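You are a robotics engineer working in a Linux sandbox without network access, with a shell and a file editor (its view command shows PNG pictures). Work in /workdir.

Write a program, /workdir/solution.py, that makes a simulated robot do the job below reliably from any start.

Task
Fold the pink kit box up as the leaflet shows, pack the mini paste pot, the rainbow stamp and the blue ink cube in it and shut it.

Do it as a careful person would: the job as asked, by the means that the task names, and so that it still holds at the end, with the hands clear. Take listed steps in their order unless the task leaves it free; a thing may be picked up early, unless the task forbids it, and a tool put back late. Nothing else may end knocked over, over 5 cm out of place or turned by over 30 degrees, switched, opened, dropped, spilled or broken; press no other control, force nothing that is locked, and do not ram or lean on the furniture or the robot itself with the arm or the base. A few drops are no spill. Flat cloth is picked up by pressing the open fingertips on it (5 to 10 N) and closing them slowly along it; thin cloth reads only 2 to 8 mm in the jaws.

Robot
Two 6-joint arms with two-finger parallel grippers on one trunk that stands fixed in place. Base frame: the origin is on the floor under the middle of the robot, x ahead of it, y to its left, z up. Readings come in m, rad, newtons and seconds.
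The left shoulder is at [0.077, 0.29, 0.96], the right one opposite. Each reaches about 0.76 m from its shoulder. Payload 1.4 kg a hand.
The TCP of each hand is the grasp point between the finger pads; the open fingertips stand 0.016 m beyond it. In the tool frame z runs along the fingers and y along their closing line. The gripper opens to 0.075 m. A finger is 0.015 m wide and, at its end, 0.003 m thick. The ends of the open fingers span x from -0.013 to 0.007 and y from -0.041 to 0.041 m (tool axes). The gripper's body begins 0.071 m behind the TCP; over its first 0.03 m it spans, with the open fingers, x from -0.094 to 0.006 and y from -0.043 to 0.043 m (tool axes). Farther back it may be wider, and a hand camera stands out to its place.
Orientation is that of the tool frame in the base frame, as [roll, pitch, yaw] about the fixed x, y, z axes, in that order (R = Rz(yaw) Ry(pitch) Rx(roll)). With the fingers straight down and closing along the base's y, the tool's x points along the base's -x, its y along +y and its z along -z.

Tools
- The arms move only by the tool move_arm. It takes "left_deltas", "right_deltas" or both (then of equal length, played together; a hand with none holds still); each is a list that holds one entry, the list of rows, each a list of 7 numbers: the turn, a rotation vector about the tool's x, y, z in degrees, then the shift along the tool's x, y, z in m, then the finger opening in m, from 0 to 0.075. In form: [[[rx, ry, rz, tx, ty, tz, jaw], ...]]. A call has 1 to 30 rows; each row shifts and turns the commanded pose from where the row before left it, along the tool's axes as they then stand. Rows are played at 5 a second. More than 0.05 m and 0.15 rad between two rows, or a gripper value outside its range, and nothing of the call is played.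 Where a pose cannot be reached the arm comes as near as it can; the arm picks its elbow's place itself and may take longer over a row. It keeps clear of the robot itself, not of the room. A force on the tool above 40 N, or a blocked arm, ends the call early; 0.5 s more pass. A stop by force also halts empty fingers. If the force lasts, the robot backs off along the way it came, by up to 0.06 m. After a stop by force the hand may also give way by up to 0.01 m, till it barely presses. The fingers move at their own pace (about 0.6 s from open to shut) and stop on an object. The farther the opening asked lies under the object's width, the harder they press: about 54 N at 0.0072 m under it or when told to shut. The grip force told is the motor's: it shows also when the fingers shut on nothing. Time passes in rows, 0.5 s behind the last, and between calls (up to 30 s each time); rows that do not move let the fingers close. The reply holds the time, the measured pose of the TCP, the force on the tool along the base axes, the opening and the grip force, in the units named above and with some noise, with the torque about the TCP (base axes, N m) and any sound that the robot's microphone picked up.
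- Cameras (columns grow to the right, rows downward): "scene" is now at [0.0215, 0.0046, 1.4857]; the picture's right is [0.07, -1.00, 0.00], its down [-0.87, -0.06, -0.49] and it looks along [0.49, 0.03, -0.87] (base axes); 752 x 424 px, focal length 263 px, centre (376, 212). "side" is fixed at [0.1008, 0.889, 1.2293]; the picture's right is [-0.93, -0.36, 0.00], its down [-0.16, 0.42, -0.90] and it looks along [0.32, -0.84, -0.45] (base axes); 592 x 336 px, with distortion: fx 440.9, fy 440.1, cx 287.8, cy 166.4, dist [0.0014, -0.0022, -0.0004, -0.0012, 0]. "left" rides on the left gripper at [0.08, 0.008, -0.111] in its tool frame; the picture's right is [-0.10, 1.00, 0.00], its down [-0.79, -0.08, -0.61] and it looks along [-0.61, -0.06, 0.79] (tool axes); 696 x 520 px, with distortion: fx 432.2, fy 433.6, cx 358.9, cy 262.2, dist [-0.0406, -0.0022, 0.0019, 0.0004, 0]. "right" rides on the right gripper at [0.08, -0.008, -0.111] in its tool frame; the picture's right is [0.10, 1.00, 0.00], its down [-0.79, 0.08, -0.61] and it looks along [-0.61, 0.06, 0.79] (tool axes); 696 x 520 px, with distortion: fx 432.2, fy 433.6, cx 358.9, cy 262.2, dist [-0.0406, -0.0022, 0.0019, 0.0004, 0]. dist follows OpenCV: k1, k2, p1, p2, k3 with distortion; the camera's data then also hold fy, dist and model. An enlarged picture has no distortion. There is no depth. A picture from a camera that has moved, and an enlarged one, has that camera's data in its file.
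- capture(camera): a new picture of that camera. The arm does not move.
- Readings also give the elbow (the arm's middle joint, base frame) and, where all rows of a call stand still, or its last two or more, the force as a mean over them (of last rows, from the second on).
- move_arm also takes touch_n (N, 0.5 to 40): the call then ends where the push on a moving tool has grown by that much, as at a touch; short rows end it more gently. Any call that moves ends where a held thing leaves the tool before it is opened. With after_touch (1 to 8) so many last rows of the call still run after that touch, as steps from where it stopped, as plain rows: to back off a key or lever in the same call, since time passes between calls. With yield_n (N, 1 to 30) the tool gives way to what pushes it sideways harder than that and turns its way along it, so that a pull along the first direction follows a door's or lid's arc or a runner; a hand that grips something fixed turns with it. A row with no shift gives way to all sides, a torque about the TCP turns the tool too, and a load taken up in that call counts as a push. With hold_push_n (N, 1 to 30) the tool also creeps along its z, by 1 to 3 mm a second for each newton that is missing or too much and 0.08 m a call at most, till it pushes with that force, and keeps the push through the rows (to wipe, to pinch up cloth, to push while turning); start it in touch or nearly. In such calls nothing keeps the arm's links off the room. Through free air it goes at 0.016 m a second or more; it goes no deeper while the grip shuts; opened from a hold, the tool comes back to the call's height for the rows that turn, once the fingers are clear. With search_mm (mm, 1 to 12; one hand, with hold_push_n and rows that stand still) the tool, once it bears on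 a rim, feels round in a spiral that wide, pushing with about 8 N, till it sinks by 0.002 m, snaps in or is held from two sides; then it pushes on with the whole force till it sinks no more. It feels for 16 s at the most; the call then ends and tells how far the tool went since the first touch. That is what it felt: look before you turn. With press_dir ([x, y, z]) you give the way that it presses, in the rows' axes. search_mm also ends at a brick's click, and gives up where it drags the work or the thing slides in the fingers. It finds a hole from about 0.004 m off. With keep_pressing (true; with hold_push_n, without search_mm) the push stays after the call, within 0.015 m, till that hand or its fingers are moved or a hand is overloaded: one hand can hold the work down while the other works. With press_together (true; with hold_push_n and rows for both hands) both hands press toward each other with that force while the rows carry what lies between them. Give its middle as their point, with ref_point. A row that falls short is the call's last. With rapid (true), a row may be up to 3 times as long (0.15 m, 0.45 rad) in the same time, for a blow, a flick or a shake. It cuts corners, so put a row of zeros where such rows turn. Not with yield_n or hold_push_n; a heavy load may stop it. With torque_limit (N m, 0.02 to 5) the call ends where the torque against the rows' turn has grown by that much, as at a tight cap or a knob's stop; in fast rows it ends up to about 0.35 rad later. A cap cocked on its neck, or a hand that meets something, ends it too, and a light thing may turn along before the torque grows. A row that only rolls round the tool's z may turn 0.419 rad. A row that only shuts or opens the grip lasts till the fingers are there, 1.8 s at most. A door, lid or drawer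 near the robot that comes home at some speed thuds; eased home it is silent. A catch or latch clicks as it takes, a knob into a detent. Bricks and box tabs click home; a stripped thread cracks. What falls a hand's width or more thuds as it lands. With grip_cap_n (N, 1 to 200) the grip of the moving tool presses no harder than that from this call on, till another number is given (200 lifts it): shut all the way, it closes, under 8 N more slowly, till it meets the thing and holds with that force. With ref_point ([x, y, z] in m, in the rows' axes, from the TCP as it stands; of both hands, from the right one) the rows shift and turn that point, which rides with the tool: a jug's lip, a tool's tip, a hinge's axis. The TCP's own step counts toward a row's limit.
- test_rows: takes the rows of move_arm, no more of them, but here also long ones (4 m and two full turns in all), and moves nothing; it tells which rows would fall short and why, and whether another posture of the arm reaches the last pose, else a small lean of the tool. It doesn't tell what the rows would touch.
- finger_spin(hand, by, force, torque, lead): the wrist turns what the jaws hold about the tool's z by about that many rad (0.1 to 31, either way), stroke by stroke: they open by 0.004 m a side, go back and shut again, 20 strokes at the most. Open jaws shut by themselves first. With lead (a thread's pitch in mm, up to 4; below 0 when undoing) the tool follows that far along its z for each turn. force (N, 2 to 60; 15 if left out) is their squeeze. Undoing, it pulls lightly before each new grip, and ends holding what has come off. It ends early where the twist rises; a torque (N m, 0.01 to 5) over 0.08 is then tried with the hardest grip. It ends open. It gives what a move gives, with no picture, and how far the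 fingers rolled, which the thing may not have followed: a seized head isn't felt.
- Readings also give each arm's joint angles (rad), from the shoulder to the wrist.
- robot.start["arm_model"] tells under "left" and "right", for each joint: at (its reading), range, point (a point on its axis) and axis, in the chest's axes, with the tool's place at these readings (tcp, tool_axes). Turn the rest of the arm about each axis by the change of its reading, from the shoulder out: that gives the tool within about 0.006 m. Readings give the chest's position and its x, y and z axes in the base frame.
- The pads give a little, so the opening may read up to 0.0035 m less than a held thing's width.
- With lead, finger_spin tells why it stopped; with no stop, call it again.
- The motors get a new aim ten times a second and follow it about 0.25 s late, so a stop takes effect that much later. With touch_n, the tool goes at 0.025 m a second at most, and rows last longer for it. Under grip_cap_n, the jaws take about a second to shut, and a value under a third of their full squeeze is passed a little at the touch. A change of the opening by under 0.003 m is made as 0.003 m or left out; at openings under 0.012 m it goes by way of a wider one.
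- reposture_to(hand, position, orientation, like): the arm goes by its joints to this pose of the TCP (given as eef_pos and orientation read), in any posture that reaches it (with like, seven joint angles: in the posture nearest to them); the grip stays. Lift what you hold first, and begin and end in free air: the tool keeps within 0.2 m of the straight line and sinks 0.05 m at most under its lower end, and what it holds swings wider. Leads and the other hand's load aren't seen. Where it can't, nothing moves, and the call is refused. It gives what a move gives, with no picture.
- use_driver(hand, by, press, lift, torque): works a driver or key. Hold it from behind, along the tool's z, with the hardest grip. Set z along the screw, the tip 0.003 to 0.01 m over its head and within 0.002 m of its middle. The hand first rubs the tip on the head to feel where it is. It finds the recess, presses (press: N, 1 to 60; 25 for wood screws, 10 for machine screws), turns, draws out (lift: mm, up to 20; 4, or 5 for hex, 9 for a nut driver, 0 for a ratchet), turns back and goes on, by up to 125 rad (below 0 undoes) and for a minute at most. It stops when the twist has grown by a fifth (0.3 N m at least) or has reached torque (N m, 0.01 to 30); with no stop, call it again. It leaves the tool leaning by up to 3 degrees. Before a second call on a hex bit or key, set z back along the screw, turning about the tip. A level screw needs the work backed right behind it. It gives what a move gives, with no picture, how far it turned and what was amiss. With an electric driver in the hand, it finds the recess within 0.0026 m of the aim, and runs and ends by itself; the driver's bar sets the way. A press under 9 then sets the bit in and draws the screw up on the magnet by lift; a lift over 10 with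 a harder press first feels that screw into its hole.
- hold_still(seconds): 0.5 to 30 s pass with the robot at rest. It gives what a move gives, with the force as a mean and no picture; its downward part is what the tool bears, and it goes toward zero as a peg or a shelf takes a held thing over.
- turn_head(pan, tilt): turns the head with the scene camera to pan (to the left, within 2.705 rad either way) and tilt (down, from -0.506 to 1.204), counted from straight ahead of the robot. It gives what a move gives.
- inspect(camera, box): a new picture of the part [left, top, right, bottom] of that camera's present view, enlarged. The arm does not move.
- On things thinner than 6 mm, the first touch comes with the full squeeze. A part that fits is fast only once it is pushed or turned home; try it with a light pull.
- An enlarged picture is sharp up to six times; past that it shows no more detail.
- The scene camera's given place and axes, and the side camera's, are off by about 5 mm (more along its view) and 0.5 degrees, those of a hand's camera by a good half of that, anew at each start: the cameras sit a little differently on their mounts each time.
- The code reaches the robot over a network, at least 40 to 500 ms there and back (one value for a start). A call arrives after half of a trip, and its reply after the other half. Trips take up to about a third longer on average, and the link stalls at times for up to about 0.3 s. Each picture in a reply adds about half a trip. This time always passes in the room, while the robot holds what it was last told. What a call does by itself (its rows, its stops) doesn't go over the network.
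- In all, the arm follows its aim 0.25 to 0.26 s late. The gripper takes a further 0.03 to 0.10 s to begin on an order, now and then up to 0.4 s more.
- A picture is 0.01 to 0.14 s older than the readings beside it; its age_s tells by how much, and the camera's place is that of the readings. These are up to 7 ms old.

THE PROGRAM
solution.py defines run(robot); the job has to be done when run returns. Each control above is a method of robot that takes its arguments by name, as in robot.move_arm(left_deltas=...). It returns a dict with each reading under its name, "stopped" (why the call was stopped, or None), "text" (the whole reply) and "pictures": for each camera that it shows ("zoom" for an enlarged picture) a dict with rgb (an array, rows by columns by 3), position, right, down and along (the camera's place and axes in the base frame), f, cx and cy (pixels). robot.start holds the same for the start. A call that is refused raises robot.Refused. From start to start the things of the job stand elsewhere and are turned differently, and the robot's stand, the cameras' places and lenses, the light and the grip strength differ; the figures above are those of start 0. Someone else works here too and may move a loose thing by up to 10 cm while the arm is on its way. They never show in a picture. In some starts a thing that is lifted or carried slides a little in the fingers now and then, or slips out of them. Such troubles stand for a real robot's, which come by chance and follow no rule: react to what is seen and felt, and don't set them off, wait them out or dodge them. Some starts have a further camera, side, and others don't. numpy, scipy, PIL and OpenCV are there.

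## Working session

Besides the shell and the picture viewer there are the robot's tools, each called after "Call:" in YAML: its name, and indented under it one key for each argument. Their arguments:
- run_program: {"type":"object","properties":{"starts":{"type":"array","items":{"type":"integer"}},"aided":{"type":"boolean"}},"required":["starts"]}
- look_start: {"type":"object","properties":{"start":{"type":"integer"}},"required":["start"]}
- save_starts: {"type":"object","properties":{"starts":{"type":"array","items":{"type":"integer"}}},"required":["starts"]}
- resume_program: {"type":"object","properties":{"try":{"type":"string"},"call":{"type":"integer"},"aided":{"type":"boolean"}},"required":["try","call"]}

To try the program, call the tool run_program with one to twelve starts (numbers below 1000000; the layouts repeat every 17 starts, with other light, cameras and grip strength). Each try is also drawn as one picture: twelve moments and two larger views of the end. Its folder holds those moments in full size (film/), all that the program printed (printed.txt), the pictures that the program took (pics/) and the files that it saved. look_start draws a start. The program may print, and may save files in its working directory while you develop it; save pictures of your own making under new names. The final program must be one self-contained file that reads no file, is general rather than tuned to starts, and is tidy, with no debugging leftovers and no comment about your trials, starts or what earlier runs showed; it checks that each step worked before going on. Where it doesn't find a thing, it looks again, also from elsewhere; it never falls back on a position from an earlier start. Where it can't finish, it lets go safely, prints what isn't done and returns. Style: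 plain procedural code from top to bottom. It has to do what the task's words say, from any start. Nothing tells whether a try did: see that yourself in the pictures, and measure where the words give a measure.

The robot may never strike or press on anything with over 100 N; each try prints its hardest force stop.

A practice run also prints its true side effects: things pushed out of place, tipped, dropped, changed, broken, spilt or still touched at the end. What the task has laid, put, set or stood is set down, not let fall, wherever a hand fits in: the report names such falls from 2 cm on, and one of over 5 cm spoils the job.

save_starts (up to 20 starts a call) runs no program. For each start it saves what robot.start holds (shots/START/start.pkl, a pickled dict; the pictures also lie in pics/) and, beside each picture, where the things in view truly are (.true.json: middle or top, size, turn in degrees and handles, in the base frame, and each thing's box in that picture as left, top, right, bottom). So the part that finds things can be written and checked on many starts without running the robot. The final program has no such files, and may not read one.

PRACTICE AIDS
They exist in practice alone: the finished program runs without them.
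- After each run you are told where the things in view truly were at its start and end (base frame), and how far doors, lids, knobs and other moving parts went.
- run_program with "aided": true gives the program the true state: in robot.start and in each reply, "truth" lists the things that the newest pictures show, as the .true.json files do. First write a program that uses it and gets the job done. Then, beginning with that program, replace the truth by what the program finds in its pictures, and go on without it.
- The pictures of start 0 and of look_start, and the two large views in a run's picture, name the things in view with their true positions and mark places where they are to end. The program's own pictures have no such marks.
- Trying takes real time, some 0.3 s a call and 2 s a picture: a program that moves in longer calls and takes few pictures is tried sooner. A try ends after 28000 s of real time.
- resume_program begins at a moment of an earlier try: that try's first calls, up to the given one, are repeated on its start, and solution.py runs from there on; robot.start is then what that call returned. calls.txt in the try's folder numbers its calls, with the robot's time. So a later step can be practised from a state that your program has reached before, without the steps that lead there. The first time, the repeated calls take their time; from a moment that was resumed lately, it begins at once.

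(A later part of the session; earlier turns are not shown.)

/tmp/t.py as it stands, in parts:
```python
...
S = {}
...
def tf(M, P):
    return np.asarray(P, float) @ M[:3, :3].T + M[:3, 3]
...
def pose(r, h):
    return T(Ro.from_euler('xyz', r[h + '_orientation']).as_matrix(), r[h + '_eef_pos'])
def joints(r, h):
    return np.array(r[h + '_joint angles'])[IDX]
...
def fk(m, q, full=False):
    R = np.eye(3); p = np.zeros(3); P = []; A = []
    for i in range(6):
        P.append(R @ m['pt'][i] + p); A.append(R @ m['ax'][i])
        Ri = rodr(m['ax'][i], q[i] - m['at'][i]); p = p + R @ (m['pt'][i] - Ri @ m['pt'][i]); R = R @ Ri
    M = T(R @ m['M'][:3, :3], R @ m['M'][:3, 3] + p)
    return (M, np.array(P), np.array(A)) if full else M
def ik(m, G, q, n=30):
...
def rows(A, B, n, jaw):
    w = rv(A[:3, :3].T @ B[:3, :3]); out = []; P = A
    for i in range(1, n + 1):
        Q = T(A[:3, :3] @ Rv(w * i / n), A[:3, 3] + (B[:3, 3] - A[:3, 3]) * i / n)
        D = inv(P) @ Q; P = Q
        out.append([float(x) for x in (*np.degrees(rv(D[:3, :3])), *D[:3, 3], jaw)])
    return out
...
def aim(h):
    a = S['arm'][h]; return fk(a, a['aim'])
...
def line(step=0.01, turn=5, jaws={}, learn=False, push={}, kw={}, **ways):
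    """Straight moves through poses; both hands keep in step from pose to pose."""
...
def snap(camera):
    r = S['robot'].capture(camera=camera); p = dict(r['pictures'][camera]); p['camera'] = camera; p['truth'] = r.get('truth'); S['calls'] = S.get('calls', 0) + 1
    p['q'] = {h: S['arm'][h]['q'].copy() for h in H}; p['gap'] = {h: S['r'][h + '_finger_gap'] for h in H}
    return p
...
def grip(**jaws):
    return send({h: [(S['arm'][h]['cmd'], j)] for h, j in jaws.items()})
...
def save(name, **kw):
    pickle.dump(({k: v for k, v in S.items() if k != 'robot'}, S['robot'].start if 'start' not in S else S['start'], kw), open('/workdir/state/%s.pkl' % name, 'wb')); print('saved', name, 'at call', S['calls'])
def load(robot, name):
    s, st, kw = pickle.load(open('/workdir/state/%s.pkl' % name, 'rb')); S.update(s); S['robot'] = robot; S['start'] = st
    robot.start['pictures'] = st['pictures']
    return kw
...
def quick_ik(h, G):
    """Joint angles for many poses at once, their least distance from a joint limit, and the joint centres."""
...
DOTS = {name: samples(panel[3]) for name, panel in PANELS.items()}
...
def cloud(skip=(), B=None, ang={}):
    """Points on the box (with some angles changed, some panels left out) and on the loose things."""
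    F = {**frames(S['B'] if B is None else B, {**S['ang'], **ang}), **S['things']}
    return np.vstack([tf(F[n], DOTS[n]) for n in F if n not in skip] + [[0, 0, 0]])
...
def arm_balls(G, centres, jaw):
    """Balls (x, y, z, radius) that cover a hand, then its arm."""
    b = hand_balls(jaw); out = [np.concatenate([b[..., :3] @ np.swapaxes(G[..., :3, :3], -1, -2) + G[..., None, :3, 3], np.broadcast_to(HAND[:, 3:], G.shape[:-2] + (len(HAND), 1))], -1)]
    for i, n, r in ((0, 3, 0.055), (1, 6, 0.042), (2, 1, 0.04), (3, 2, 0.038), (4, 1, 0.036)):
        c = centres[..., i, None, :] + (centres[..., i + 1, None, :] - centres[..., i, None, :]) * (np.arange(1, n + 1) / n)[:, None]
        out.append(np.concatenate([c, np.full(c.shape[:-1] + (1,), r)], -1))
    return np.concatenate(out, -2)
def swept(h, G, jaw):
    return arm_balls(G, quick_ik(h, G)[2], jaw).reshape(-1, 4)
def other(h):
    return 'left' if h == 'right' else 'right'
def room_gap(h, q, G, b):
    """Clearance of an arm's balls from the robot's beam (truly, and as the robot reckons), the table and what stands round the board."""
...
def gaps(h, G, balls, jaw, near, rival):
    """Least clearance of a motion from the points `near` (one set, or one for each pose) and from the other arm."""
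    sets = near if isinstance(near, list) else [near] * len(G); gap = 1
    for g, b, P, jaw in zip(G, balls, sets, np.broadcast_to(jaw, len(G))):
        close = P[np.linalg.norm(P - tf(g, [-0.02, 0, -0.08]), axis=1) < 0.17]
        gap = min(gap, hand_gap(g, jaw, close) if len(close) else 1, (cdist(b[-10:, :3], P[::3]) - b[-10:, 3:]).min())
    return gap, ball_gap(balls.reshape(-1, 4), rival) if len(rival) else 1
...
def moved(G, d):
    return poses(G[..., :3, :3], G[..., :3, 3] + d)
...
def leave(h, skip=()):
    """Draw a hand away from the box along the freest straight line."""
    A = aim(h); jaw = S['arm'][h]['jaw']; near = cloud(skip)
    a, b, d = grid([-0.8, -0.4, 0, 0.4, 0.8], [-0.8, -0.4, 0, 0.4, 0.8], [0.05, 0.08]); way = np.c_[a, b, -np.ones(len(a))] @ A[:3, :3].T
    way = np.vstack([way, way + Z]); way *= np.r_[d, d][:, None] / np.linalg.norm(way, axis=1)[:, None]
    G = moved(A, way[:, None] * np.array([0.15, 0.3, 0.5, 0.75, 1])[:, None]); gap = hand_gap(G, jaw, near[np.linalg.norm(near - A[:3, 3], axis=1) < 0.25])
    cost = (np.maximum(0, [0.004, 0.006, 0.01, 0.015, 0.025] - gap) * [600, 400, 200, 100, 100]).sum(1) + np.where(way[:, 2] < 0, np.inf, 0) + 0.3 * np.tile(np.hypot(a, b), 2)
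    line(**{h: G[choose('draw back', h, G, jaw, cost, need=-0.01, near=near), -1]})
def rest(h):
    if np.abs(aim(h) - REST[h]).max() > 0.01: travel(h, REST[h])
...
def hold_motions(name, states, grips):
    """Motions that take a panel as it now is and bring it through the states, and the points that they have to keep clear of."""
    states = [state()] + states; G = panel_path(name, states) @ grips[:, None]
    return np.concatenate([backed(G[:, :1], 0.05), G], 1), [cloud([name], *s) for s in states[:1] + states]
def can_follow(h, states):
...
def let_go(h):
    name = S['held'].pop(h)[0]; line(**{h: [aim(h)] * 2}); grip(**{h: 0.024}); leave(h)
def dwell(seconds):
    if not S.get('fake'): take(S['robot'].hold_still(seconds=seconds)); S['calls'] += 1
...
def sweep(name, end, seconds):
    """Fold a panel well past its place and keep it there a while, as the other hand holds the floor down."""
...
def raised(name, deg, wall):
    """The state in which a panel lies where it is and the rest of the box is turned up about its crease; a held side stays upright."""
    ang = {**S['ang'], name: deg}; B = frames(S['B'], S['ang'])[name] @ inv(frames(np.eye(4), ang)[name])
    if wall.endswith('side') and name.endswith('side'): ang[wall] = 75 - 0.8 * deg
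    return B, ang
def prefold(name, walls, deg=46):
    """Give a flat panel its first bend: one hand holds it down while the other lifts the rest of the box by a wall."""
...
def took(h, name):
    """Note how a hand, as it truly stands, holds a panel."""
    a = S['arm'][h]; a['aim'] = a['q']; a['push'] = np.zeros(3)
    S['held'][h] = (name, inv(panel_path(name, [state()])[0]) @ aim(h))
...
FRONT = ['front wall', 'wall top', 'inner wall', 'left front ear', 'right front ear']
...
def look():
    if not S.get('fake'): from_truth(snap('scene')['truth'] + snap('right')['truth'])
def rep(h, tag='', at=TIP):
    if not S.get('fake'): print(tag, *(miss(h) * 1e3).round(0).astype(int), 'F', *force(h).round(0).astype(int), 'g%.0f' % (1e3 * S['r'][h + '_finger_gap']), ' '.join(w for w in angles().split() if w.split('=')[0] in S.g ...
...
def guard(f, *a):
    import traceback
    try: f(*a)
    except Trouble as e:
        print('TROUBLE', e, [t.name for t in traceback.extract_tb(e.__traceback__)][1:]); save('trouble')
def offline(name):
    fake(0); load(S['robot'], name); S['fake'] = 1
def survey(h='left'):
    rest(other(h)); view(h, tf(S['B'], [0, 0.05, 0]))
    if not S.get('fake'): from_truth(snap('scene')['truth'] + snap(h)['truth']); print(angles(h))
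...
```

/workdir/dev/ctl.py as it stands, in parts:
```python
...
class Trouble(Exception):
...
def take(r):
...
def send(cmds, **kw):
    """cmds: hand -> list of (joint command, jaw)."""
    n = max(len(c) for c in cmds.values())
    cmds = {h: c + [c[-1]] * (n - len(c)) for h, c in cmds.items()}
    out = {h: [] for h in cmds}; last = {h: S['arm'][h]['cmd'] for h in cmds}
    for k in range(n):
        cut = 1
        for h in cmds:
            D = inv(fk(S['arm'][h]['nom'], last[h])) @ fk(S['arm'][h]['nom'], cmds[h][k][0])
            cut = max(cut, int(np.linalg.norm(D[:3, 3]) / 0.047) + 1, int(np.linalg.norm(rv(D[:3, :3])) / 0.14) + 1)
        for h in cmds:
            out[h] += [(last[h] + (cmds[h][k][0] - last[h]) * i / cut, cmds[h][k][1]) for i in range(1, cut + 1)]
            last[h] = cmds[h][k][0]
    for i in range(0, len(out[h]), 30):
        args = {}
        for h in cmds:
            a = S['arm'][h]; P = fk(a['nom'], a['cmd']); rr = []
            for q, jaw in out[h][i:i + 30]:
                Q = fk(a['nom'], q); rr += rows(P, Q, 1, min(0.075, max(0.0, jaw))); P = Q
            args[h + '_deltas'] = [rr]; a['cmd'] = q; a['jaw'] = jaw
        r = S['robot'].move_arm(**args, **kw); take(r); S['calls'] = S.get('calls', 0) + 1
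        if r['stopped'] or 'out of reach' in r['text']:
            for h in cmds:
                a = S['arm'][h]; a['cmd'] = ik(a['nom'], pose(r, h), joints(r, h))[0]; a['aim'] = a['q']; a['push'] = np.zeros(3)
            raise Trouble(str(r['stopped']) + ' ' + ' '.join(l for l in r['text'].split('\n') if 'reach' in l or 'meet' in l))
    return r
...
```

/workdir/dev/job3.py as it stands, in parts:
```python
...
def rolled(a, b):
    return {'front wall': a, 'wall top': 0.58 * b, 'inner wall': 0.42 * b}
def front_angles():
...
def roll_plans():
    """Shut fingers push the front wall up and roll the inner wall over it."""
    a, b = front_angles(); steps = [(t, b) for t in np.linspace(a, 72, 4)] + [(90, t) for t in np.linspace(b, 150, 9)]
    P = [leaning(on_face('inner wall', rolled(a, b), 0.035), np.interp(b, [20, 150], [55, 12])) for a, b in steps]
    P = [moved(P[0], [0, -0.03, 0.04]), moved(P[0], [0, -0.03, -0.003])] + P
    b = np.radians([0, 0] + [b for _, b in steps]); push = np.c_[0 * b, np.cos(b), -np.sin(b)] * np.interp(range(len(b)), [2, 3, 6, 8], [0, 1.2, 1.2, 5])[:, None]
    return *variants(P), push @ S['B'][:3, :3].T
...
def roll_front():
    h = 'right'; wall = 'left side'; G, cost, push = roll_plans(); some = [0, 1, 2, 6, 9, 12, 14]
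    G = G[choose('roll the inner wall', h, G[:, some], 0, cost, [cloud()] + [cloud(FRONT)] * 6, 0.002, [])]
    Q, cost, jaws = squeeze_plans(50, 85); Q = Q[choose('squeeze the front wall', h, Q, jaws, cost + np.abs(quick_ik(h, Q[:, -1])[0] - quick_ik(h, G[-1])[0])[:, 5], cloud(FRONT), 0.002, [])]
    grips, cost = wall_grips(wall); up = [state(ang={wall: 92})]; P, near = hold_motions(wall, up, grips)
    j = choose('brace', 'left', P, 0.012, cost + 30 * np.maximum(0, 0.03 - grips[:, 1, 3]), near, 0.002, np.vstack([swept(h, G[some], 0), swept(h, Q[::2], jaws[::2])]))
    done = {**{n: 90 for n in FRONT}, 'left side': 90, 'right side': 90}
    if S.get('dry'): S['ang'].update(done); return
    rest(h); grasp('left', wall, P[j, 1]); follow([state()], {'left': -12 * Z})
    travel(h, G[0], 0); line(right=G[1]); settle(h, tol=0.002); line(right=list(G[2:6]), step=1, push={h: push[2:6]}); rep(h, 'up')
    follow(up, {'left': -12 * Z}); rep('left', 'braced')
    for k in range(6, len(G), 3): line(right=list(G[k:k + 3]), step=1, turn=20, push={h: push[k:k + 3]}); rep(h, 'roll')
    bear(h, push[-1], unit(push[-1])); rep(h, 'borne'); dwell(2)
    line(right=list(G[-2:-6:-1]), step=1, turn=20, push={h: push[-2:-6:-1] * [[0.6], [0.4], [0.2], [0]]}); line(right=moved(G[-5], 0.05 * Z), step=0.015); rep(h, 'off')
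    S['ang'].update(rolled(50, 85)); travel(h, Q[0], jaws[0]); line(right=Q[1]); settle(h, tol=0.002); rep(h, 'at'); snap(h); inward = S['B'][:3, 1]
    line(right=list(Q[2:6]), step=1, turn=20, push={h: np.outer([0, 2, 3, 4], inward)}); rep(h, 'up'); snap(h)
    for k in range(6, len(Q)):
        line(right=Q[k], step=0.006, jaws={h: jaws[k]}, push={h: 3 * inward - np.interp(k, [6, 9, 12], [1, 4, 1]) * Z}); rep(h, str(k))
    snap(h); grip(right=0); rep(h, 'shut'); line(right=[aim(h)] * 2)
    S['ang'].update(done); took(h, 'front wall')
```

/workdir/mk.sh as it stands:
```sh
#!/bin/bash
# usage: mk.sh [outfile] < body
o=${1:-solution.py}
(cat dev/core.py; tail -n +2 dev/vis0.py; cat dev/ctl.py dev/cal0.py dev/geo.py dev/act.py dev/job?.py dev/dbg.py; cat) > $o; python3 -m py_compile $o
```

Call:
resume_program:
  try: "038_start5"
  call: 308
  aided: true

```text
start 5: the program ran to its end; ended at 681 s after 45 calls; force stops 0; side effects: kit box front is still touched; kit box inner is still touched; kit box left side is still touched; picture: runs/042_start5/film.png
truly, at the start (base frame, m): pink kit box middle [0.432, 0.108, 0.739], turned 0.0 degrees; mini paste pot middle [0.266, -0.178, 0.749], turned -130.0 degrees; pink kit box inside top [0.432, 0.11, 0.74], turned 0.0 degrees; rainbow stamp middle [0.534, -0.234, 0.749], turned 17.0 degrees; blue ink cube middle [0.327, -0.089, 0.748], turned 0.0 degrees; pink kit box left side middle [0.325, 0.108, 0.739], turned to -0.0 degrees (shut 90.0, open 0.0); pink kit box left back ear middle [0.324, 0.218, 0.739], turned to 0.0 degrees (shut 90.0, open 0.0); pink kit box left front ear middle [0.325, -0.004, 0.739], turned to -0.0 degrees (shut 90.0, open 0.0); black project board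 middle [0.437, 0.12, 0.734], turned -90.0 degrees; pink kit box back wall middle [0.431, 0.219, 0.739], turned to -0.0 degrees (shut 90.0, open 0.0); pink kit box front wall middle [0.432, -0.002, 0.739], turned to -0.0 degrees (shut 90.0, open 0.0); pink kit box inner wall middle [0.432, -0.059, 0.739], turned to -0.0 degrees (shut 90.0, open 0.0); pink kit box left lid wing middle [0.332, 0.329, 0.739], turned to 0.0 degrees (shut 90.0, open 0.0); pink kit box wall top middle [0.432, -0.031, 0.739], turned to -0.0 degrees (shut 90.0, open 0.0); pink kit box right side middle [0.539, 0.109, 0.739], turned to -0.0 degrees (shut 90.0, open 0.0); pink kit box lid middle [0.431, 0.326, 0.739], turned to 0.0 degrees (shut 90.0, open 0.0)
truly, at the end (base frame, m): pink kit box middle [0.394, 0.059, 0.739], turned 2.0 degrees; mini paste pot middle [0.266, -0.178, 0.749], turned -130.0 degrees; pink kit box inside top [0.394, 0.06, 0.74], turned 2.0 degrees; rainbow stamp middle [0.534, -0.234, 0.749], turned 17.0 degrees; blue ink cube middle [0.315, -0.257, 0.748], turned 29.0 degrees; pink kit box wall top middle [0.397, -0.025, 0.793], turned to 22.0 degrees (shut 90.0, open 0.0); pink kit box inner wall middle [0.397, -0.006, 0.778], turned to 112.5 degrees (shut 90.0, open 0.0); pink kit box front wall middle [0.397, -0.026, 0.765], turned to 89.6 degrees (shut 90.0, open 0.0); pink kit box left side middle [0.314, 0.056, 0.765], turned to 91.5 degrees (shut 90.0, open 0.0); pink kit box left front ear middle [0.346, -0.025, 0.764], turned to 90.0 degrees (shut 90.0, open 0.0); pink kit box left back ear middle [0.338, 0.144, 0.764], turned to 78.5 degrees (shut 90.0, open 0.0); pink kit box right front ear middle [0.451, -0.022, 0.767], turned to 89.6 degrees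 (shut 90.0, open 0.0); pink kit box back wall middle [0.39, 0.169, 0.739], turned to 0.5 degrees (shut 90.0, open 0.0); pink kit box right side middle [0.477, 0.062, 0.765], turned to 85.4 degrees (shut 90.0, open 0.0); black project board middle [0.437, 0.12, 0.734], turned -90.0 degrees; pink kit box right back ear middle [0.447, 0.15, 0.767], turned to 75.7 degrees (shut 90.0, open 0.0)
truly, parts that move: pink kit box left side turns from 90 (shut) to 0 (open) degrees: -0 at the start, -0 to 91.5 on the way, 91.5 at the end; pink kit box left back ear turns from 90 (shut) to 0 (open) degrees: 0 at the start, 0 to 78.5 on the way, 78.5 at the end; pink kit box left front ear turns from 90 (shut) to 0 (open) degrees: -0 at the start, -0 to 90 on the way, 90 at the end; pink kit box back wall turns from 90 (shut) to 0 (open) degrees: -0 at the start, -0 to 1.2 on the way, 0.5 at the end; pink kit box front wall turns from 90 (shut) to 0 (open) degrees: -0 at the start, -0 to 90.5 on the way, 89.6 at the end; pink kit box inner wall turns from 90 (shut) to 0 (open) degrees: -0 at the start, -0 to 130 on the way, 112.5 at the end; pink kit box left lid wing turns from 90 (shut) to 0 (open) degrees: 0 at the start, 0 to 0 on the way, -0 at the end; pink kit box wall top turns from 90 (shut) to 0 (open) degrees: -0 at the start, -0 to 25.9 on the way, 22 at the end
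roll the inner wall right 0.00
squeeze the front wall right 0.04
brace left 1.11
up -3 -1 -2 F 0 1 0 g0 fw=68 iw=17 rfe=83 rs=75 wt=6
braced -1 1 -1 F 0 0 -10 g1 fw=69 iw=17 rfe=83 rs=75 wt=6
roll -3 3 -2 F 0 2 -2 g0 fw=90 iw=33 rfe=98 rs=75 wt=21
roll -3 -2 9 F 1 1 -8 g0 fw=90 iw=64 rfe=102 rs=81 wt=22
roll -4 -3 1 F 1 -4 -2 g0 fw=90 iw=129 rfe=90 rs=88 wt=26
borne -3 -1 2 F 1 -1 0 g0 fw=90 iw=130 rfe=90 rs=88 wt=25
off -1 -1 -2 F 0 0 0 g0 fw=51 iw=77 rfe=81 rs=81 wt=11
at -2 -1 0 F 0 0 0 g70 fw=51 iw=77 rfe=81 rs=81 wt=11
up -3 1 0 F 0 3 1 g70 fw=90 iw=71 rfe=100 rs=80 wt=10
6 -1 1 1 F 0 3 -1 g48 fw=90 iw=75 rfe=99 rs=80 wt=7
7 -2 2 7 F 0 4 -5 g46 fw=90 iw=74 rfe=100 rs=80 wt=11
8 -2 2 10 F 0 4 -7 g41 fw=90 iw=82 rfe=99 rs=83 wt=13
9 -2 3 5 F 0 3 -6 g35 fw=90 iw=104 rfe=91 rs=84 wt=16
TROUBLE stopped in row 2 (right hand): the held thing left the tool; the commanded pose is now the measured one  ['body', 'roll_front', 'line', 'run_joints', 'send']
saved trouble at call 353
```

```bash
cd /workdir
python3 - <<'E'
p='dev/ctl.py'; s=open(p).read()
a=s.index("    for i in range(0, len(out[h]), 30):"); b=s.index("STIFF =")
s=s[:a]+'''    i = 0
    while i < len(out[h]):
        args = {}
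        for h in cmds:
            a = S['arm'][h]; P = fk(a['nom'], a['cmd']); rr = []
            for q, jaw in out[h][i:i + 30]:
                Q = fk(a['nom'], q); rr += rows(P, Q, 1, min(0.075, max(0.0, jaw))); P = Q
            args[h + '_deltas'] = [rr]; a['cmd'] = q; a['jaw'] = jaw
        r = S['robot'].move_arm(**args, **kw); take(r); S['calls'] = S.get('calls', 0) + 1
        if r['stopped'] or 'out of reach' in r['text']:
            for h in cmds: a = S['arm'][h]; a['cmd'] = ik(a['nom'], pose(r, h), joints(r, h))[0]
            if 'left the tool' in str(r['stopped']):
                print('STOP', r['stopped']); i += int(r['stopped'].split('row ')[1].split()[0]) - 1
                return send({h: out[h][i:] for h in cmds}, **kw)
            for h in cmds: a = S['arm'][h]; a['aim'] = a['q']; a['push'] = np.zeros(3)
            raise Trouble(str(r['stopped']) + ' ' + ' '.join(l for l in r['text'].split('\\n') if 'reach' in l or 'meet' in l))
        i += 30
    return r
'''+s[b:]
open(p,'w').write(s)
p='dev/job3.py'; s=open(p).read()
s=s.replace("return {'front wall': a, 'wall top': 0.58 * b, 'inner wall': 0.42 * b}","top = min(0.85 * b, 97)\n    return {'front wall': a, 'wall top': top, 'inner wall': b - top}")
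s=s.replace("rolled(a, b), 0.035), np.interp(b, [20, 150], [55, 12]))","rolled(a, b), 0.02), np.interp(b, [20, 150], [55, 12]))")
s=s.replace("moved(P[0], [0, -0.03, 0.04]), moved(P[0], [0, -0.03, -0.003])","moved(P[0], [0, -0.045, 0.04]), moved(P[0], [0, -0.045, -0.003])").replace("[0, 1.2, 1.2, 5]","[0, 1.2, 1.2, 8]")
open(p,'w').write(s)
E
./mk.sh <<'E'
def body():
    h=prefold('front wall', ['left side', 'right side']); let_go(h); rest(h); survey(); save('a5fpre')
    roll_front(); let_go('left'); rest('left'); rep('right', 'alone'); let_go('right'); rep('right', 'free'); survey(); save('a5front')
def run(robot):
    load(robot, 'a5ears'); S['show'] = 'fw iw wt rfe rs'; guard(body)
E
```

```text
(no output)
```

Call:
resume_program:
  try: "036_start5"
  call: 264
  aided: true

```text
start 5: the program ran to its end; ended at 681 s after 97 calls; force stops 0; side effects: none; picture: runs/043_start5/film.png
truly, at the start (base frame, m): pink kit box middle [0.432, 0.108, 0.739], turned 0.0 degrees; mini paste pot middle [0.266, -0.178, 0.749], turned -130.0 degrees; pink kit box inside top [0.432, 0.11, 0.74], turned 0.0 degrees; rainbow stamp middle [0.534, -0.234, 0.749], turned 17.0 degrees; blue ink cube middle [0.327, -0.089, 0.748], turned 0.0 degrees; pink kit box left side middle [0.325, 0.108, 0.739], turned to -0.0 degrees (shut 90.0, open 0.0); pink kit box left back ear middle [0.324, 0.218, 0.739], turned to 0.0 degrees (shut 90.0, open 0.0); pink kit box left front ear middle [0.325, -0.004, 0.739], turned to -0.0 degrees (shut 90.0, open 0.0); black project board middle [0.437, 0.12, 0.734], turned -90.0 degrees; pink kit box back wall middle [0.431, 0.219, 0.739], turned to -0.0 degrees (shut 90.0, open 0.0); pink kit box front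 wall middle [0.432, -0.002, 0.739], turned to -0.0 degrees (shut 90.0, open 0.0); pink kit box inner wall middle [0.432, -0.059, 0.739], turned to -0.0 degrees (shut 90.0, open 0.0); pink kit box left lid wing middle [0.332, 0.329, 0.739], turned to 0.0 degrees (shut 90.0, open 0.0); pink kit box wall top middle [0.432, -0.031, 0.739], turned to -0.0 degrees (shut 90.0, open 0.0); pink kit box right side middle [0.539, 0.109, 0.739], turned to -0.0 degrees (shut 90.0, open 0.0); pink kit box lid middle [0.431, 0.326, 0.739], turned to 0.0 degrees (shut 90.0, open 0.0)
truly, at the end (base frame, m): pink kit box middle [0.397, 0.048, 0.739], turned 1.0 degrees; mini paste pot middle [0.266, -0.178, 0.749], turned -130.0 degrees; pink kit box inside top [0.397, 0.05, 0.74], turned 1.0 degrees; rainbow stamp middle [0.534, -0.234, 0.749], turned 17.0 degrees; blue ink cube middle [0.315, -0.257, 0.748], turned 29.0 degrees; pink kit box left back ear middle [0.339, 0.135, 0.767], turned to 78.2 degrees (shut 90.0, open 0.0); pink kit box right back ear middle [0.451, 0.139, 0.767], turned to 75.4 degrees (shut 90.0, open 0.0); pink kit box back wall middle [0.395, 0.159, 0.739], turned to 0.8 degrees (shut 90.0, open 0.0); pink kit box left side middle [0.314, 0.046, 0.765], turned to 85.6 degrees (shut 90.0, open 0.0); black project board middle [0.437, 0.12, 0.734], turned -90.0 degrees; pink kit box right side middle [0.48, 0.05, 0.765], turned to 85.6 degrees (shut 90.0, open 0.0); pink kit box inner wall middle [0.399, -0.042, 0.792], turned to 56.7 degrees (shut 90.0, open 0.0); pink kit box left front ear middle [0.345, -0.038, 0.767], turned to 84.6 degrees (shut 90.0, open 0.0); pink kit box right front ear middle [0.453, -0.035, 0.767], turned to 84.6 degrees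 (shut 90.0, open 0.0); pink kit box wall top middle [0.4, -0.067, 0.783], turned to 53.8 degrees (shut 90.0, open 0.0); pink kit box front wall middle [0.4, -0.052, 0.76], turned to 52.6 degrees (shut 90.0, open 0.0)
truly, parts that move: pink kit box left side turns from 90 (shut) to 0 (open) degrees: -0 at the start, -0 to 91.5 on the way, 85.6 at the end; pink kit box left back ear turns from 90 (shut) to 0 (open) degrees: 0 at the start, 0 to 78.6 on the way, 78.2 at the end; pink kit box left front ear turns from 90 (shut) to 0 (open) degrees: -0 at the start, -0 to 90.4 on the way, 84.6 at the end; pink kit box back wall turns from 90 (shut) to 0 (open) degrees: -0 at the start, -0 to 1.2 on the way, 0.8 at the end; pink kit box front wall turns from 90 (shut) to 0 (open) degrees: -0 at the start, -0.7 to 90.5 on the way, 52.6 at the end; pink kit box inner wall turns from 90 (shut) to 0 (open) degrees: -0 at the start, -0 to 106.9 on the way, 56.7 at the end; pink kit box left lid wing turns from 90 (shut) to 0 (open) degrees: 0 at the start, 0 to 0 on the way, -0 at the end; pink kit box wall top turns from 90 (shut) to 0 (open) degrees: -0 at the start, -0 to 102.1 on the way, 53.8 at the end
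prefold front wall left left side 3.961
raised 0 0 0 F 0 0 -1 g1 fw=46 rfe=78 rs=75 wt=1
down 0 -1 0 F -1 1 3 g1 fw=22 rfe=78 rs=75
draw back left 0.00
look left 0.36
bw=1 fw=22 lbe=78 lfe=78 ls=80 lid=-1 rbe=76 rfe=78 rs=75 wt=1 | box [0.393, 0.058, 0.739] 1.0 t0
saved a5fpre at call 289
roll the inner wall right 0.00
squeeze the front wall right 0.05
brace left 1.11
up -4 0 -3 F 0 1 0 g0 fw=70 iw=4 rfe=84 rs=75 wt=4
braced -1 1 -1 F 0 0 -10 g1 fw=70 iw=4 rfe=84 rs=75 wt=4
roll -4 5 -1 F 0 3 -2 g0 fw=90 iw=14 rfe=99 rs=75 wt=34
roll -4 -3 -14 F 0 -3 -3 g0 fw=90 iw=32 rfe=91 rs=91 wt=102
roll -4 -3 -2 F 1 -6 -3 g0 fw=90 iw=56 rfe=90 rs=91 wt=102
borne -4 -2 -1 F 1 -3 0 g0 fw=90 iw=57 rfe=90 rs=91 wt=102
off 0 0 -1 F 0 0 0 g0 fw=51 iw=32 rfe=81 rs=81 wt=60
at 0 -1 0 F 0 0 0 g70 fw=51 iw=32 rfe=81 rs=81 wt=60
up -1 1 0 F 0 3 0 g70 fw=90 iw=28 rfe=108 rs=81 wt=50
6 1 1 1 F 0 3 -2 g48 fw=90 iw=31 rfe=106 rs=82 wt=51
7 0 3 2 F 0 3 -3 g45 fw=90 iw=34 rfe=104 rs=86 wt=60
8 0 2 -1 F 0 2 -2 g40 fw=90 iw=42 rfe=93 rs=88 wt=71
9 0 2 -2 F 0 2 -2 g34 fw=90 iw=47 rfe=92 rs=89 wt=83
10 0 2 -1 F 0 2 -2 g27 fw=90 iw=52 rfe=92 rs=89 wt=91
11 0 2 1 F 0 2 -1 g20 fw=90 iw=58 rfe=92 rs=90 wt=98
12 0 4 4 F 0 3 -3 g16 fw=90 iw=64 rfe=90 rs=90 wt=98
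shut 0 4 4 F 0 3 -3 g14 fw=90 iw=72 rfe=90 rs=90 wt=92
draw back left 0.00
alone 0 0 0 F 0 0 -2 g6 fw=90 iw=107 rfe=90 rs=89 wt=74
draw back right 0.12
free 0 0 -2 F 0 0 1 g24 fw=53 iw=57 rfe=85 rs=86 wt=54
look left 0.36
bw=1 fw=53 iw=57 lbe=78 lfe=85 ls=86 rbe=75 rfe=85 rs=86 wt=54 | box [0.397, 0.048, 0.739] 1.0 t0
saved a5front at call 361
```

```bash
cd /workdir; python3 - <<'E'
p='dev/job3.py'; s=open(p).read()
a=s.index("    snap(h); grip(right=0)")
s=s[:a]+'''    S['ang'].update(done)
def squeeze(h, newton, jaw=0):
    send({h: [(S['arm'][h]['cmd'], jaw)]}, grip_cap_n=newton)
'''
open(p,'w').write(s)
E
./mk.sh <<'E'
def body():
    roll_front(); h='right'; save('a5sq')
    for n in (10, 20, 40): squeeze(h, n); dwell(1); rep(h, 'cap%d' % n)
    snap(h); took(h, 'front wall'); line(right=[aim(h)] * 2); rep(h, 'relax')
    squeeze(h, 8); dwell(2); rep(h, 'cap8'); print(S['r']['right_finger_force'])
    line(right=[aim(h)] * 3, push={h: -12 * Z}); dwell(1); rep(h, 'down12'); snap(h)
    line(right=[aim(h)] * 3, push={h: -22 * Z}); dwell(1); rep(h, 'down22')
    line(right=[aim(h)] * 3); squeeze(h, 200, 0.011); dwell(1); rep(h, 'open11'); grip(right=0.02); rep(h, 'open20')
def run(robot):
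    load(robot, 'a5fpre'); S['show'] = 'fw iw wt rfe rs'; guard(body)
E
```

```text
(no output)
```

Call:
resume_program:
  try: "043_start5"
  call: 289
  aided: true

```text
start 5: the program ran to its end; ended at 682 s after 79 calls; force stops 0; side effects: kit box left side is still touched; picture: runs/044_start5/film.png
truly, at the start (base frame, m): pink kit box middle [0.432, 0.108, 0.739], turned 0.0 degrees; mini paste pot middle [0.266, -0.178, 0.749], turned -130.0 degrees; pink kit box inside top [0.432, 0.11, 0.74], turned 0.0 degrees; rainbow stamp middle [0.534, -0.234, 0.749], turned 17.0 degrees; blue ink cube middle [0.327, -0.089, 0.748], turned 0.0 degrees; pink kit box left side middle [0.325, 0.108, 0.739], turned to -0.0 degrees (shut 90.0, open 0.0); pink kit box left back ear middle [0.324, 0.218, 0.739], turned to 0.0 degrees (shut 90.0, open 0.0); pink kit box left front ear middle [0.325, -0.004, 0.739], turned to -0.0 degrees (shut 90.0, open 0.0); black project board middle [0.437, 0.12, 0.734], turned -90.0 degrees; pink kit box back wall middle [0.431, 0.219, 0.739], turned to -0.0 degrees (shut 90.0, open 0.0); pink kit box front wall middle [0.432, -0.002, 0.739], turned to -0.0 degrees (shut 90.0, open 0.0); pink kit box inner wall middle [0.432, -0.059, 0.739], turned to -0.0 degrees (shut 90.0, open 0.0); pink kit box left lid wing middle [0.332, 0.329, 0.739], turned to 0.0 degrees (shut 90.0, open 0.0); pink kit box wall top middle [0.432, -0.031, 0.739], turned to -0.0 degrees (shut 90.0, open 0.0); pink kit box right side middle [0.539, 0.109, 0.739], turned to -0.0 degrees (shut 90.0, open 0.0); pink kit box lid middle [0.431, 0.326, 0.739], turned to 0.0 degrees (shut 90.0, open 0.0)
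truly, at the end (base frame, m): pink kit box middle [0.397, 0.06, 0.739], turned 2.0 degrees; mini paste pot middle [0.266, -0.178, 0.749], turned -130.0 degrees; pink kit box inside top [0.397, 0.061, 0.74], turned 2.0 degrees; rainbow stamp middle [0.534, -0.234, 0.749], turned 17.0 degrees; blue ink cube middle [0.315, -0.257, 0.748], turned 29.0 degrees; pink kit box inner wall middle [0.399, -0.02, 0.766], turned to 94.5 degrees (shut 90.0, open 0.0); pink kit box front wall middle [0.4, -0.025, 0.765], turned to 90.3 degrees (shut 90.0, open 0.0); pink kit box wall top middle [0.4, -0.022, 0.791], turned to 84.7 degrees (shut 90.0, open 0.0); pink kit box left side middle [0.316, 0.057, 0.765], turned to 91.5 degrees (shut 90.0, open 0.0); pink kit box left front ear middle [0.349, -0.024, 0.764], turned to 90.0 degrees (shut 90.0, open 0.0); pink kit box left back ear middle [0.34, 0.145, 0.764], turned to 78.5 degrees (shut 90.0, open 0.0); pink kit box right front ear middle [0.452, -0.021, 0.765], turned to 89.9 degrees (shut 90.0, open 0.0); pink kit box back wall middle [0.393, 0.17, 0.739], turned to 0.7 degrees (shut 90.0, open 0.0); pink kit box right side middle [0.478, 0.062, 0.765], turned to 89.1 degrees (shut 90.0, open 0.0); black project board middle [0.437, 0.12, 0.734], turned -90.0 degrees; pink kit box right back ear middle [0.448, 0.151, 0.765], turned to 75.7 degrees (shut 90.0, open 0.0)
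truly, parts that move: pink kit box left side turns from 90 (shut) to 0 (open) degrees: -0 at the start, -0 to 91.5 on the way, 91.5 at the end; pink kit box left back ear turns from 90 (shut) to 0 (open) degrees: 0 at the start, 0 to 78.6 on the way, 78.5 at the end; pink kit box left front ear turns from 90 (shut) to 0 (open) degrees: -0 at the start, -0 to 91.9 on the way, 90 at the end; pink kit box back wall turns from 90 (shut) to 0 (open) degrees: -0 at the start, -0 to 1.2 on the way, 0.7 at the end; pink kit box front wall turns from 90 (shut) to 0 (open) degrees: -0 at the start, -0.7 to 90.5 on the way, 90.3 at the end; pink kit box inner wall turns from 90 (shut) to 0 (open) degrees: -0 at the start, -0 to 106.1 on the way, 94.5 at the end; pink kit box left lid wing turns from 90 (shut) to 0 (open) degrees: 0 at the start, 0 to 0 on the way, -0 at the end; pink kit box wall top turns from 90 (shut) to 0 (open) degrees: -0 at the start, -0 to 100.5 on the way, 84.7 at the end
roll the inner wall right 0.00
squeeze the front wall right 0.05
brace left 1.11
up -3 -1 -2 F 0 1 0 g0 fw=70 iw=4 rfe=83 rs=75 wt=4
braced -1 2 -1 F 0 0 -11 g1 fw=70 iw=4 rfe=84 rs=75 wt=4
roll -1 6 1 F 0 3 -3 g0 fw=90 iw=14 rfe=99 rs=75 wt=32
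roll -1 -4 -13 F 0 -2 -4 g0 fw=89 iw=33 rfe=91 rs=91 wt=98
roll -2 -4 -2 F 1 -6 -3 g0 fw=89 iw=59 rfe=90 rs=91 wt=100
borne -1 -2 -1 F 1 -2 0 g0 fw=89 iw=59 rfe=90 rs=91 wt=100
off 1 -1 -1 F 0 1 -1 g0 fw=50 iw=33 rfe=81 rs=81 wt=59
at 0 0 0 F 0 0 0 g70 fw=50 iw=33 rfe=81 rs=81 wt=59
up 0 1 1 F 0 4 0 g70 fw=90 iw=30 rfe=108 rs=81 wt=49
6 2 2 0 F 0 2 -1 g49 fw=90 iw=32 rfe=107 rs=82 wt=51
7 1 2 1 F 0 3 -2 g45 fw=90 iw=37 rfe=104 rs=87 wt=58
8 1 2 0 F 0 2 -2 g40 fw=90 iw=43 rfe=94 rs=88 wt=69
9 1 2 -1 F 0 2 -3 g34 fw=90 iw=48 rfe=93 rs=89 wt=82
10 0 2 0 F 0 3 -3 g27 fw=90 iw=54 rfe=92 rs=89 wt=89
11 0 2 2 F 0 3 -2 g20 fw=90 iw=60 rfe=92 rs=90 wt=96
12 0 4 4 F 0 2 -2 g15 fw=90 iw=67 rfe=90 rs=90 wt=96
saved a5sq at call 340
cap10 0 4 4 F 0 2 -2 g15 fw=90 iw=68 rfe=90 rs=90 wt=96
cap20 0 4 4 F 0 2 -3 g15 fw=90 iw=70 rfe=90 rs=90 wt=94
cap40 1 2 4 F 0 3 -3 g11 fw=90 iw=92 rfe=92 rs=90 wt=78
relax 0 -4 0 F 0 1 0 g6 fw=90 iw=106 rfe=90 rs=89 wt=74
cap8 0 -4 0 F 0 1 0 g6 fw=90 iw=106 rfe=90 rs=89 wt=74
10.8
down12 0 -4 -2 F 0 0 -12 g6 fw=90 iw=101 rfe=90 rs=89 wt=80
down22 -1 -4 -22 F -1 -1 -15 g6 fw=90 iw=96 rfe=90 rs=89 wt=85
open11 -1 -2 -17 F 0 0 6 g11 fw=90 iw=94 rfe=90 rs=89 wt=85
open20 -2 -3 -15 F 0 0 5 g20 fw=90 iw=94 rfe=90 rs=89 wt=85
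```

```bash
cd /workdir
python3 - <<'E'
p='dev/job3.py'; s=open(p).read()
s+='''def seat(h):
    """Squeeze the doubled wall shut, then draw its inner half down into the slots with a light grip."""
    squeeze(h, 200); dwell(1); rep(h, 'shut'); took(h, 'front wall'); line(**{h: [aim(h)] * 2})
    squeeze(h, 12); dwell(1); line(**{h: [aim(h)] * 3}, push={h: -12 * Z}); line(**{h: [aim(h)] * 3}, push={h: -22 * Z}); dwell(1); rep(h, 'down')
    line(**{h: [aim(h)] * 3}); squeeze(h, 200, 0.02); rep(h, 'open'); del S['held'][h]
'''
open(p,'w').write(s)
p='dev/act.py'; s=open(p).read()
s=s.replace("[cloud([name], *s) for s in states[:1] + states]","[cloud(FRONT if name in FRONT else [name], *s) for s in states[:1] + states]")
s=s.replace("    if wall.endswith('side') and name.endswith('side'): ang[wall] = 75 - 0.8 * deg\n    return B, ang","    if wall.endswith('side') and name.endswith('side'): ang[wall] = 75 - 0.8 * deg\n    return moved(B, max(0, S['board'][2, 3] - tf(B, DOTS['floor'])[:, 2].min()) * Z), ang")
open(p,'w').write(s)
E
./mk.sh /tmp/t.py <<'E'
offline('a5sq'); h='right'; seat(h); leave(h); let_go('left'); rest('left'); rest('right')
for n in ('left back ear','right back ear'): sweep(n,160,4)
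for n in ('left lid wing','right lid wing'): prefold(n,['front wall'])
for h in list(S['held']): let_go(h); rest(h)
for n in ('left lid wing','right lid wing'): sweep(n,155,8)
E
python3 /tmp/t.py
```

```text
draw back right 1.01
draw back left 0.00
sweep left back ear left 2.886
sweep right back ear left 2.754
prefold left lid wing right front wall 0.24
draw back right 0.02
prefold right lid wing right front wall 2.395
draw back right 0.00
sweep left lid wing left 1.213
sweep right lid wing left 1.085
```

```bash
cd /workdir; ./mk.sh <<'E'
def body():
    h='right'; seat(h); print(S['r']['text'][:900]); leave(h); let_go('left'); rest('left'); rest('right'); survey(); save('a5tray')
    S['show'] = 'fw iw wt lbe rbe llidw rlidw bw lid'
    for n in ('left back ear','right back ear'): sweep(n,160,4)
    survey()
    for n in ('left lid wing','right lid wing'): prefold(n,['front wall'])
    for h in list(S['held']): let_go(h); rest(h)
    survey(); save('a5wpre')
    for n in ('left lid wing','right lid wing'): sweep(n,155,8)
    survey(); save('a5wings')
def run(robot):
    load(robot, 'a5sq'); S['show'] = 'fw iw wt rfe rs'; guard(body)
E
```

```text
(no output)
```

Call:
resume_program:
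  try: "044_start5"
  call: 340
  aided: true

```text
start 5: the program ran to its end; ended at 850 s after 99 calls; force stops 0; side effects: none; picture: runs/045_start5/film.png
truly, at the start (base frame, m): pink kit box middle [0.432, 0.108, 0.739], turned 0.0 degrees; mini paste pot middle [0.266, -0.178, 0.749], turned -130.0 degrees; pink kit box inside top [0.432, 0.11, 0.74], turned 0.0 degrees; rainbow stamp middle [0.534, -0.234, 0.749], turned 17.0 degrees; blue ink cube middle [0.327, -0.089, 0.748], turned 0.0 degrees; pink kit box left side middle [0.325, 0.108, 0.739], turned to -0.0 degrees (shut 90.0, open 0.0); pink kit box left back ear middle [0.324, 0.218, 0.739], turned to 0.0 degrees (shut 90.0, open 0.0); pink kit box left front ear middle [0.325, -0.004, 0.739], turned to -0.0 degrees (shut 90.0, open 0.0); black project board middle [0.437, 0.12, 0.734], turned -90.0 degrees; pink kit box back wall middle [0.431, 0.219, 0.739], turned to -0.0 degrees (shut 90.0, open 0.0); pink kit box front wall middle [0.432, -0.002, 0.739], turned to -0.0 degrees (shut 90.0, open 0.0); pink kit box inner wall middle [0.432, -0.059, 0.739], turned to -0.0 degrees (shut 90.0, open 0.0); pink kit box left lid wing middle [0.332, 0.329, 0.739], turned to 0.0 degrees (shut 90.0, open 0.0); pink kit box wall top middle [0.432, -0.031, 0.739], turned to -0.0 degrees (shut 90.0, open 0.0); pink kit box right side middle [0.539, 0.109, 0.739], turned to -0.0 degrees (shut 90.0, open 0.0); pink kit box lid middle [0.431, 0.326, 0.739], turned to 0.0 degrees (shut 90.0, open 0.0)
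truly, at the end (base frame, m): pink kit box middle [0.398, 0.06, 0.739], turned 2.0 degrees; mini paste pot middle [0.266, -0.178, 0.749], turned -130.0 degrees; pink kit box inside top [0.398, 0.061, 0.74], turned 2.0 degrees; rainbow stamp middle [0.534, -0.234, 0.749], turned 17.0 degrees; blue ink cube middle [0.315, -0.257, 0.748], turned 29.0 degrees; pink kit box lid flap middle [0.387, 0.38, 0.739], turned to 0.3 degrees (shut 90.0, open 0.0); pink kit box left lid wing middle [0.294, 0.278, 0.747], turned to 21.0 degrees (shut 90.0, open 0.0); pink kit box lid middle [0.391, 0.277, 0.739], turned to -1.4 degrees (shut 90.0, open 0.0); pink kit box right lid wing middle [0.489, 0.284, 0.74], turned to 1.3 degrees (shut 90.0, open 0.0); red ribbon reel middle [0.55, -0.37, 0.739], turned -90.0 degrees; pink kit box left front ear middle [0.349, -0.024, 0.764], turned to 89.6 degrees (shut 90.0, open 0.0); pink kit box wall top middle [0.401, -0.023, 0.791], turned to 87.5 degrees (shut 90.0, open 0.0); pink kit box left back ear middle [0.342, 0.138, 0.764], turned to 93.9 degrees (shut 90.0, open 0.0); pink kit box front wall middle [0.401, -0.025, 0.765], turned to 89.5 degrees (shut 90.0, open 0.0); pink kit box inner wall middle [0.4, -0.02, 0.766], turned to 91.7 degrees (shut 90.0, open 0.0); pink kit box back wall middle [0.394, 0.17, 0.739], turned to 1.1 degrees (shut 90.0, open 0.0)
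truly, parts that move: pink kit box left side turns from 90 (shut) to 0 (open) degrees: -0 at the start, -0 to 91.5 on the way, 91.4 at the end; pink kit box left back ear turns from 90 (shut) to 0 (open) degrees: 0 at the start, 0 to 172 on the way, 93.9 at the end; pink kit box left front ear turns from 90 (shut) to 0 (open) degrees: -0 at the start, -0 to 90 on the way, 89.6 at the end; pink kit box back wall turns from 90 (shut) to 0 (open) degrees: -0 at the start, -1.5 to 1.2 on the way, 1.1 at the end; pink kit box front wall turns from 90 (shut) to 0 (open) degrees: -0 at the start, -0 to 90.5 on the way, 89.5 at the end; pink kit box inner wall turns from 90 (shut) to 0 (open) degrees: -0 at the start, -0 to 105.9 on the way, 91.7 at the end; pink kit box left lid wing turns from 90 (shut) to 0 (open) degrees: 0 at the start, 0 to 42.1 on the way, 21 at the end; pink kit box wall top turns from 90 (shut) to 0 (open) degrees: -0 at the start, -0 to 100.5 on the way, 87.5 at the end
shut 0 0 4 F 0 3 -3 g6 fw=90 iw=106 rfe=90 rs=89 wt=74
HEARD heard: click, click
down -1 -1 -5 F 0 0 -21 g6 fw=90 iw=93 rfe=90 rs=89 wt=87
open 0 -1 -1 F 0 0 -1 g20 fw=90 iw=92 rfe=90 rs=89 wt=87
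time_s: 666.3
left_eef_pos: [0.3148, 0.0998, 0.7737]
left_orientation: [-3.089, 0.527, 1.595]
left_force: [-2.3, 0.9, 14.4]
left_mean force: [-2.47, 1.34, 14.71]
left_moment: [-0.01, -0.38, 0.02]
left_finger_gap: 0.0012
left_finger_force: 50.9
left_joint angles: [0.532, 0.4, 0.0, 2.278, 0.215, 1.1, -0.969]
left_elbow: [0.1661, 0.2381, 1.2028]
right_eef_pos: [0.3947, -0.0131, 0.7769]
right_orientation: [-3.115, 0.026, -3.121]
right_force: [-1.2, -1.9, 0.6]
right_mean force: [-1.8, -2.16, -0.09]
right_moment: [0.01, -0.03, 0.04]
right_finger_gap: 0.0203
right_finger_force: 0.0
right_joint angles: [0.663, 0.974, 0.0, 1.199, 0.962, 1.606, 0.641]
right_elbow: [0.2478, -0.153, 1.108]
right joints allow a turn about the tool's z of: [1.396, -1.92]
chest position: [-0.0, -0.0, 0.96]
chest axes: [[1.0, 0.0, 0.0002], [0.0, 1.0, 0.0], [-0.0002, 0.0, 1.0]]
draw back right 0.42
draw back left 0.00
look left 0.36
bw=1 fw=90 iw=92 lbe=78 lfe=90 ls=92 rbe=76 rfe=90 rs=89 wt=87 | box [0.397, 0.059, 0.739] 2.0 t0
saved a5tray at call 363
sweep left back ear left 2.915
end -6 0 -2 F -1 0 0 g0 bw=1 fw=90 iw=92 lbe=172 rbe=76 wt=87
borne 1 -1 -2 F -1 1 3 g0 bw=1 fw=90 iw=92 lbe=162 rbe=76 wt=87
swept 1 -1 0 F 0 0 -1 g0 bw=1 fw=90 iw=92 lbe=94 lid=-1 rlidw=1 wt=87
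sweep right back ear left 2.937
end 8 1 3 F 0 -1 -1 g0 bw=1 fw=90 iw=92 lbe=94 rbe=172 wt=87
borne 0 0 0 F 0 0 0 g0 bw=1 fw=90 iw=92 lbe=94 rbe=159 wt=87
swept 1 0 -1 F 0 0 0 g0 bw=1 fw=90 iw=92 lbe=94 lid=-1 rlidw=1 wt=87
look left 0.36
bw=1 fw=90 iw=92 lbe=94 lfe=90 ls=91 rbe=94 rfe=90 rs=89 wt=87 | box [0.397, 0.06, 0.739] 2.0 t0
prefold left lid wing right front wall 0.12
raised -2 -2 -1 F -1 0 2 g6 bw=-2 fw=90 iw=92 llidw=42 lid=1 wt=88
down -2 -2 1 F 0 0 0 g6 bw=1 fw=90 iw=92 lbe=94 rbe=94 wt=88
draw back right 0.00
prefold right lid wing right front wall 2.849
TROUBLE the right hand finds no free way ['body', 'prefold', 'grasp', 'travel']
saved trouble at call 439
```

```bash
cd /workdir
./mk.sh /tmp/t.py <<'E'
offline('trouble'); print(S['held'], aim('left')[:3,3], aim('right')[:3,3])
old=travel
def travel(h,G,jaw=None,skip=()):
    q,room,c=quick_ik(h,G); b=arm_balls(G,c,jaw); print(h,G[:3,3],G[:3,2],np.degrees(q).round(),room,room_gap(h,q,G,b),gaps(h,G[None],b[None],jaw,cloud(),swept(other(h),aim(other(h)),0)))
    old(h,G,jaw,skip)
prefold('right lid wing',['front wall'])
E
python3 /tmp/t.py 2>&1 | tail -12
```

```text
    if h not in S['held']: grasp(h, wall, G)
                           ~~~~~^^^^^^^^^^^^
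  File "/tmp/t.py", line 624, in grasp
    travel(h, backed(G, 0.055), 0.026); line(**{h: backed(G, 0.035)}); settle(h, tol=0.0015); line(**{h: G}, step=0.007); settle(h, tol=0.0015)
    ~~~~~~^^^^^^^^^^^^^^^^^^^^^^^^^^^^
  File "/tmp/t.py", line 1018, in travel
    old(h,G,jaw,skip)
    ~~~^^^^^^^^^^^^^^
  File "/tmp/t.py", line 559, in travel
    if found[0] is None: raise Trouble('the %s hand finds no free way' % h)
                         ^^^^^^^^^^^^^^^^^^^^^^^^^^^^^^^^^^^^^^^^^^^^^^^^^^
Trouble: the right hand finds no free way
```

```bash
cd /workdir; python3 /tmp/t.py 2>&1 | head -5
```

```text
{} [0.25 0.46 1.  ] [ 0.25 -0.33  1.  ]
prefold right lid wing right front wall 2.849
right [ 0.3353 -0.0255  0.8169] [ 0.6422  0.0281 -0.766 ] [ 55.  20. 125.   6. 121.  46.] 0.8475401320547443 0.0017661889344258754 (np.float64(0.014425839520471311), np.float64(0.27617775921737825))
Traceback (most recent call last):
  File "/tmp/t.py", line 1019, in <module>
```

```bash
cd /workdir; sed -i 's/travel(h, backed(G, 0.055), 0.026)/travel(h, backed(G, 0.05), 0.026)/' dev/act.py; cp state/trouble.pkl state/a5w1.pkl; ./mk.sh <<'E'
def body():
    look(); prefold('right lid wing',['front wall'])
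    for h in list(S['held']): let_go(h); rest(h)
    survey(); save('a5wpre')
    for n in ('left lid wing','right lid wing'): sweep(n,158,4)
    survey(); save('a5wings')
def run(robot):
    load(robot, 'a5w1'); S['show'] = 'fw llidw rlidw bw lid'; guard(body)
E
```

```text
(no output)
```

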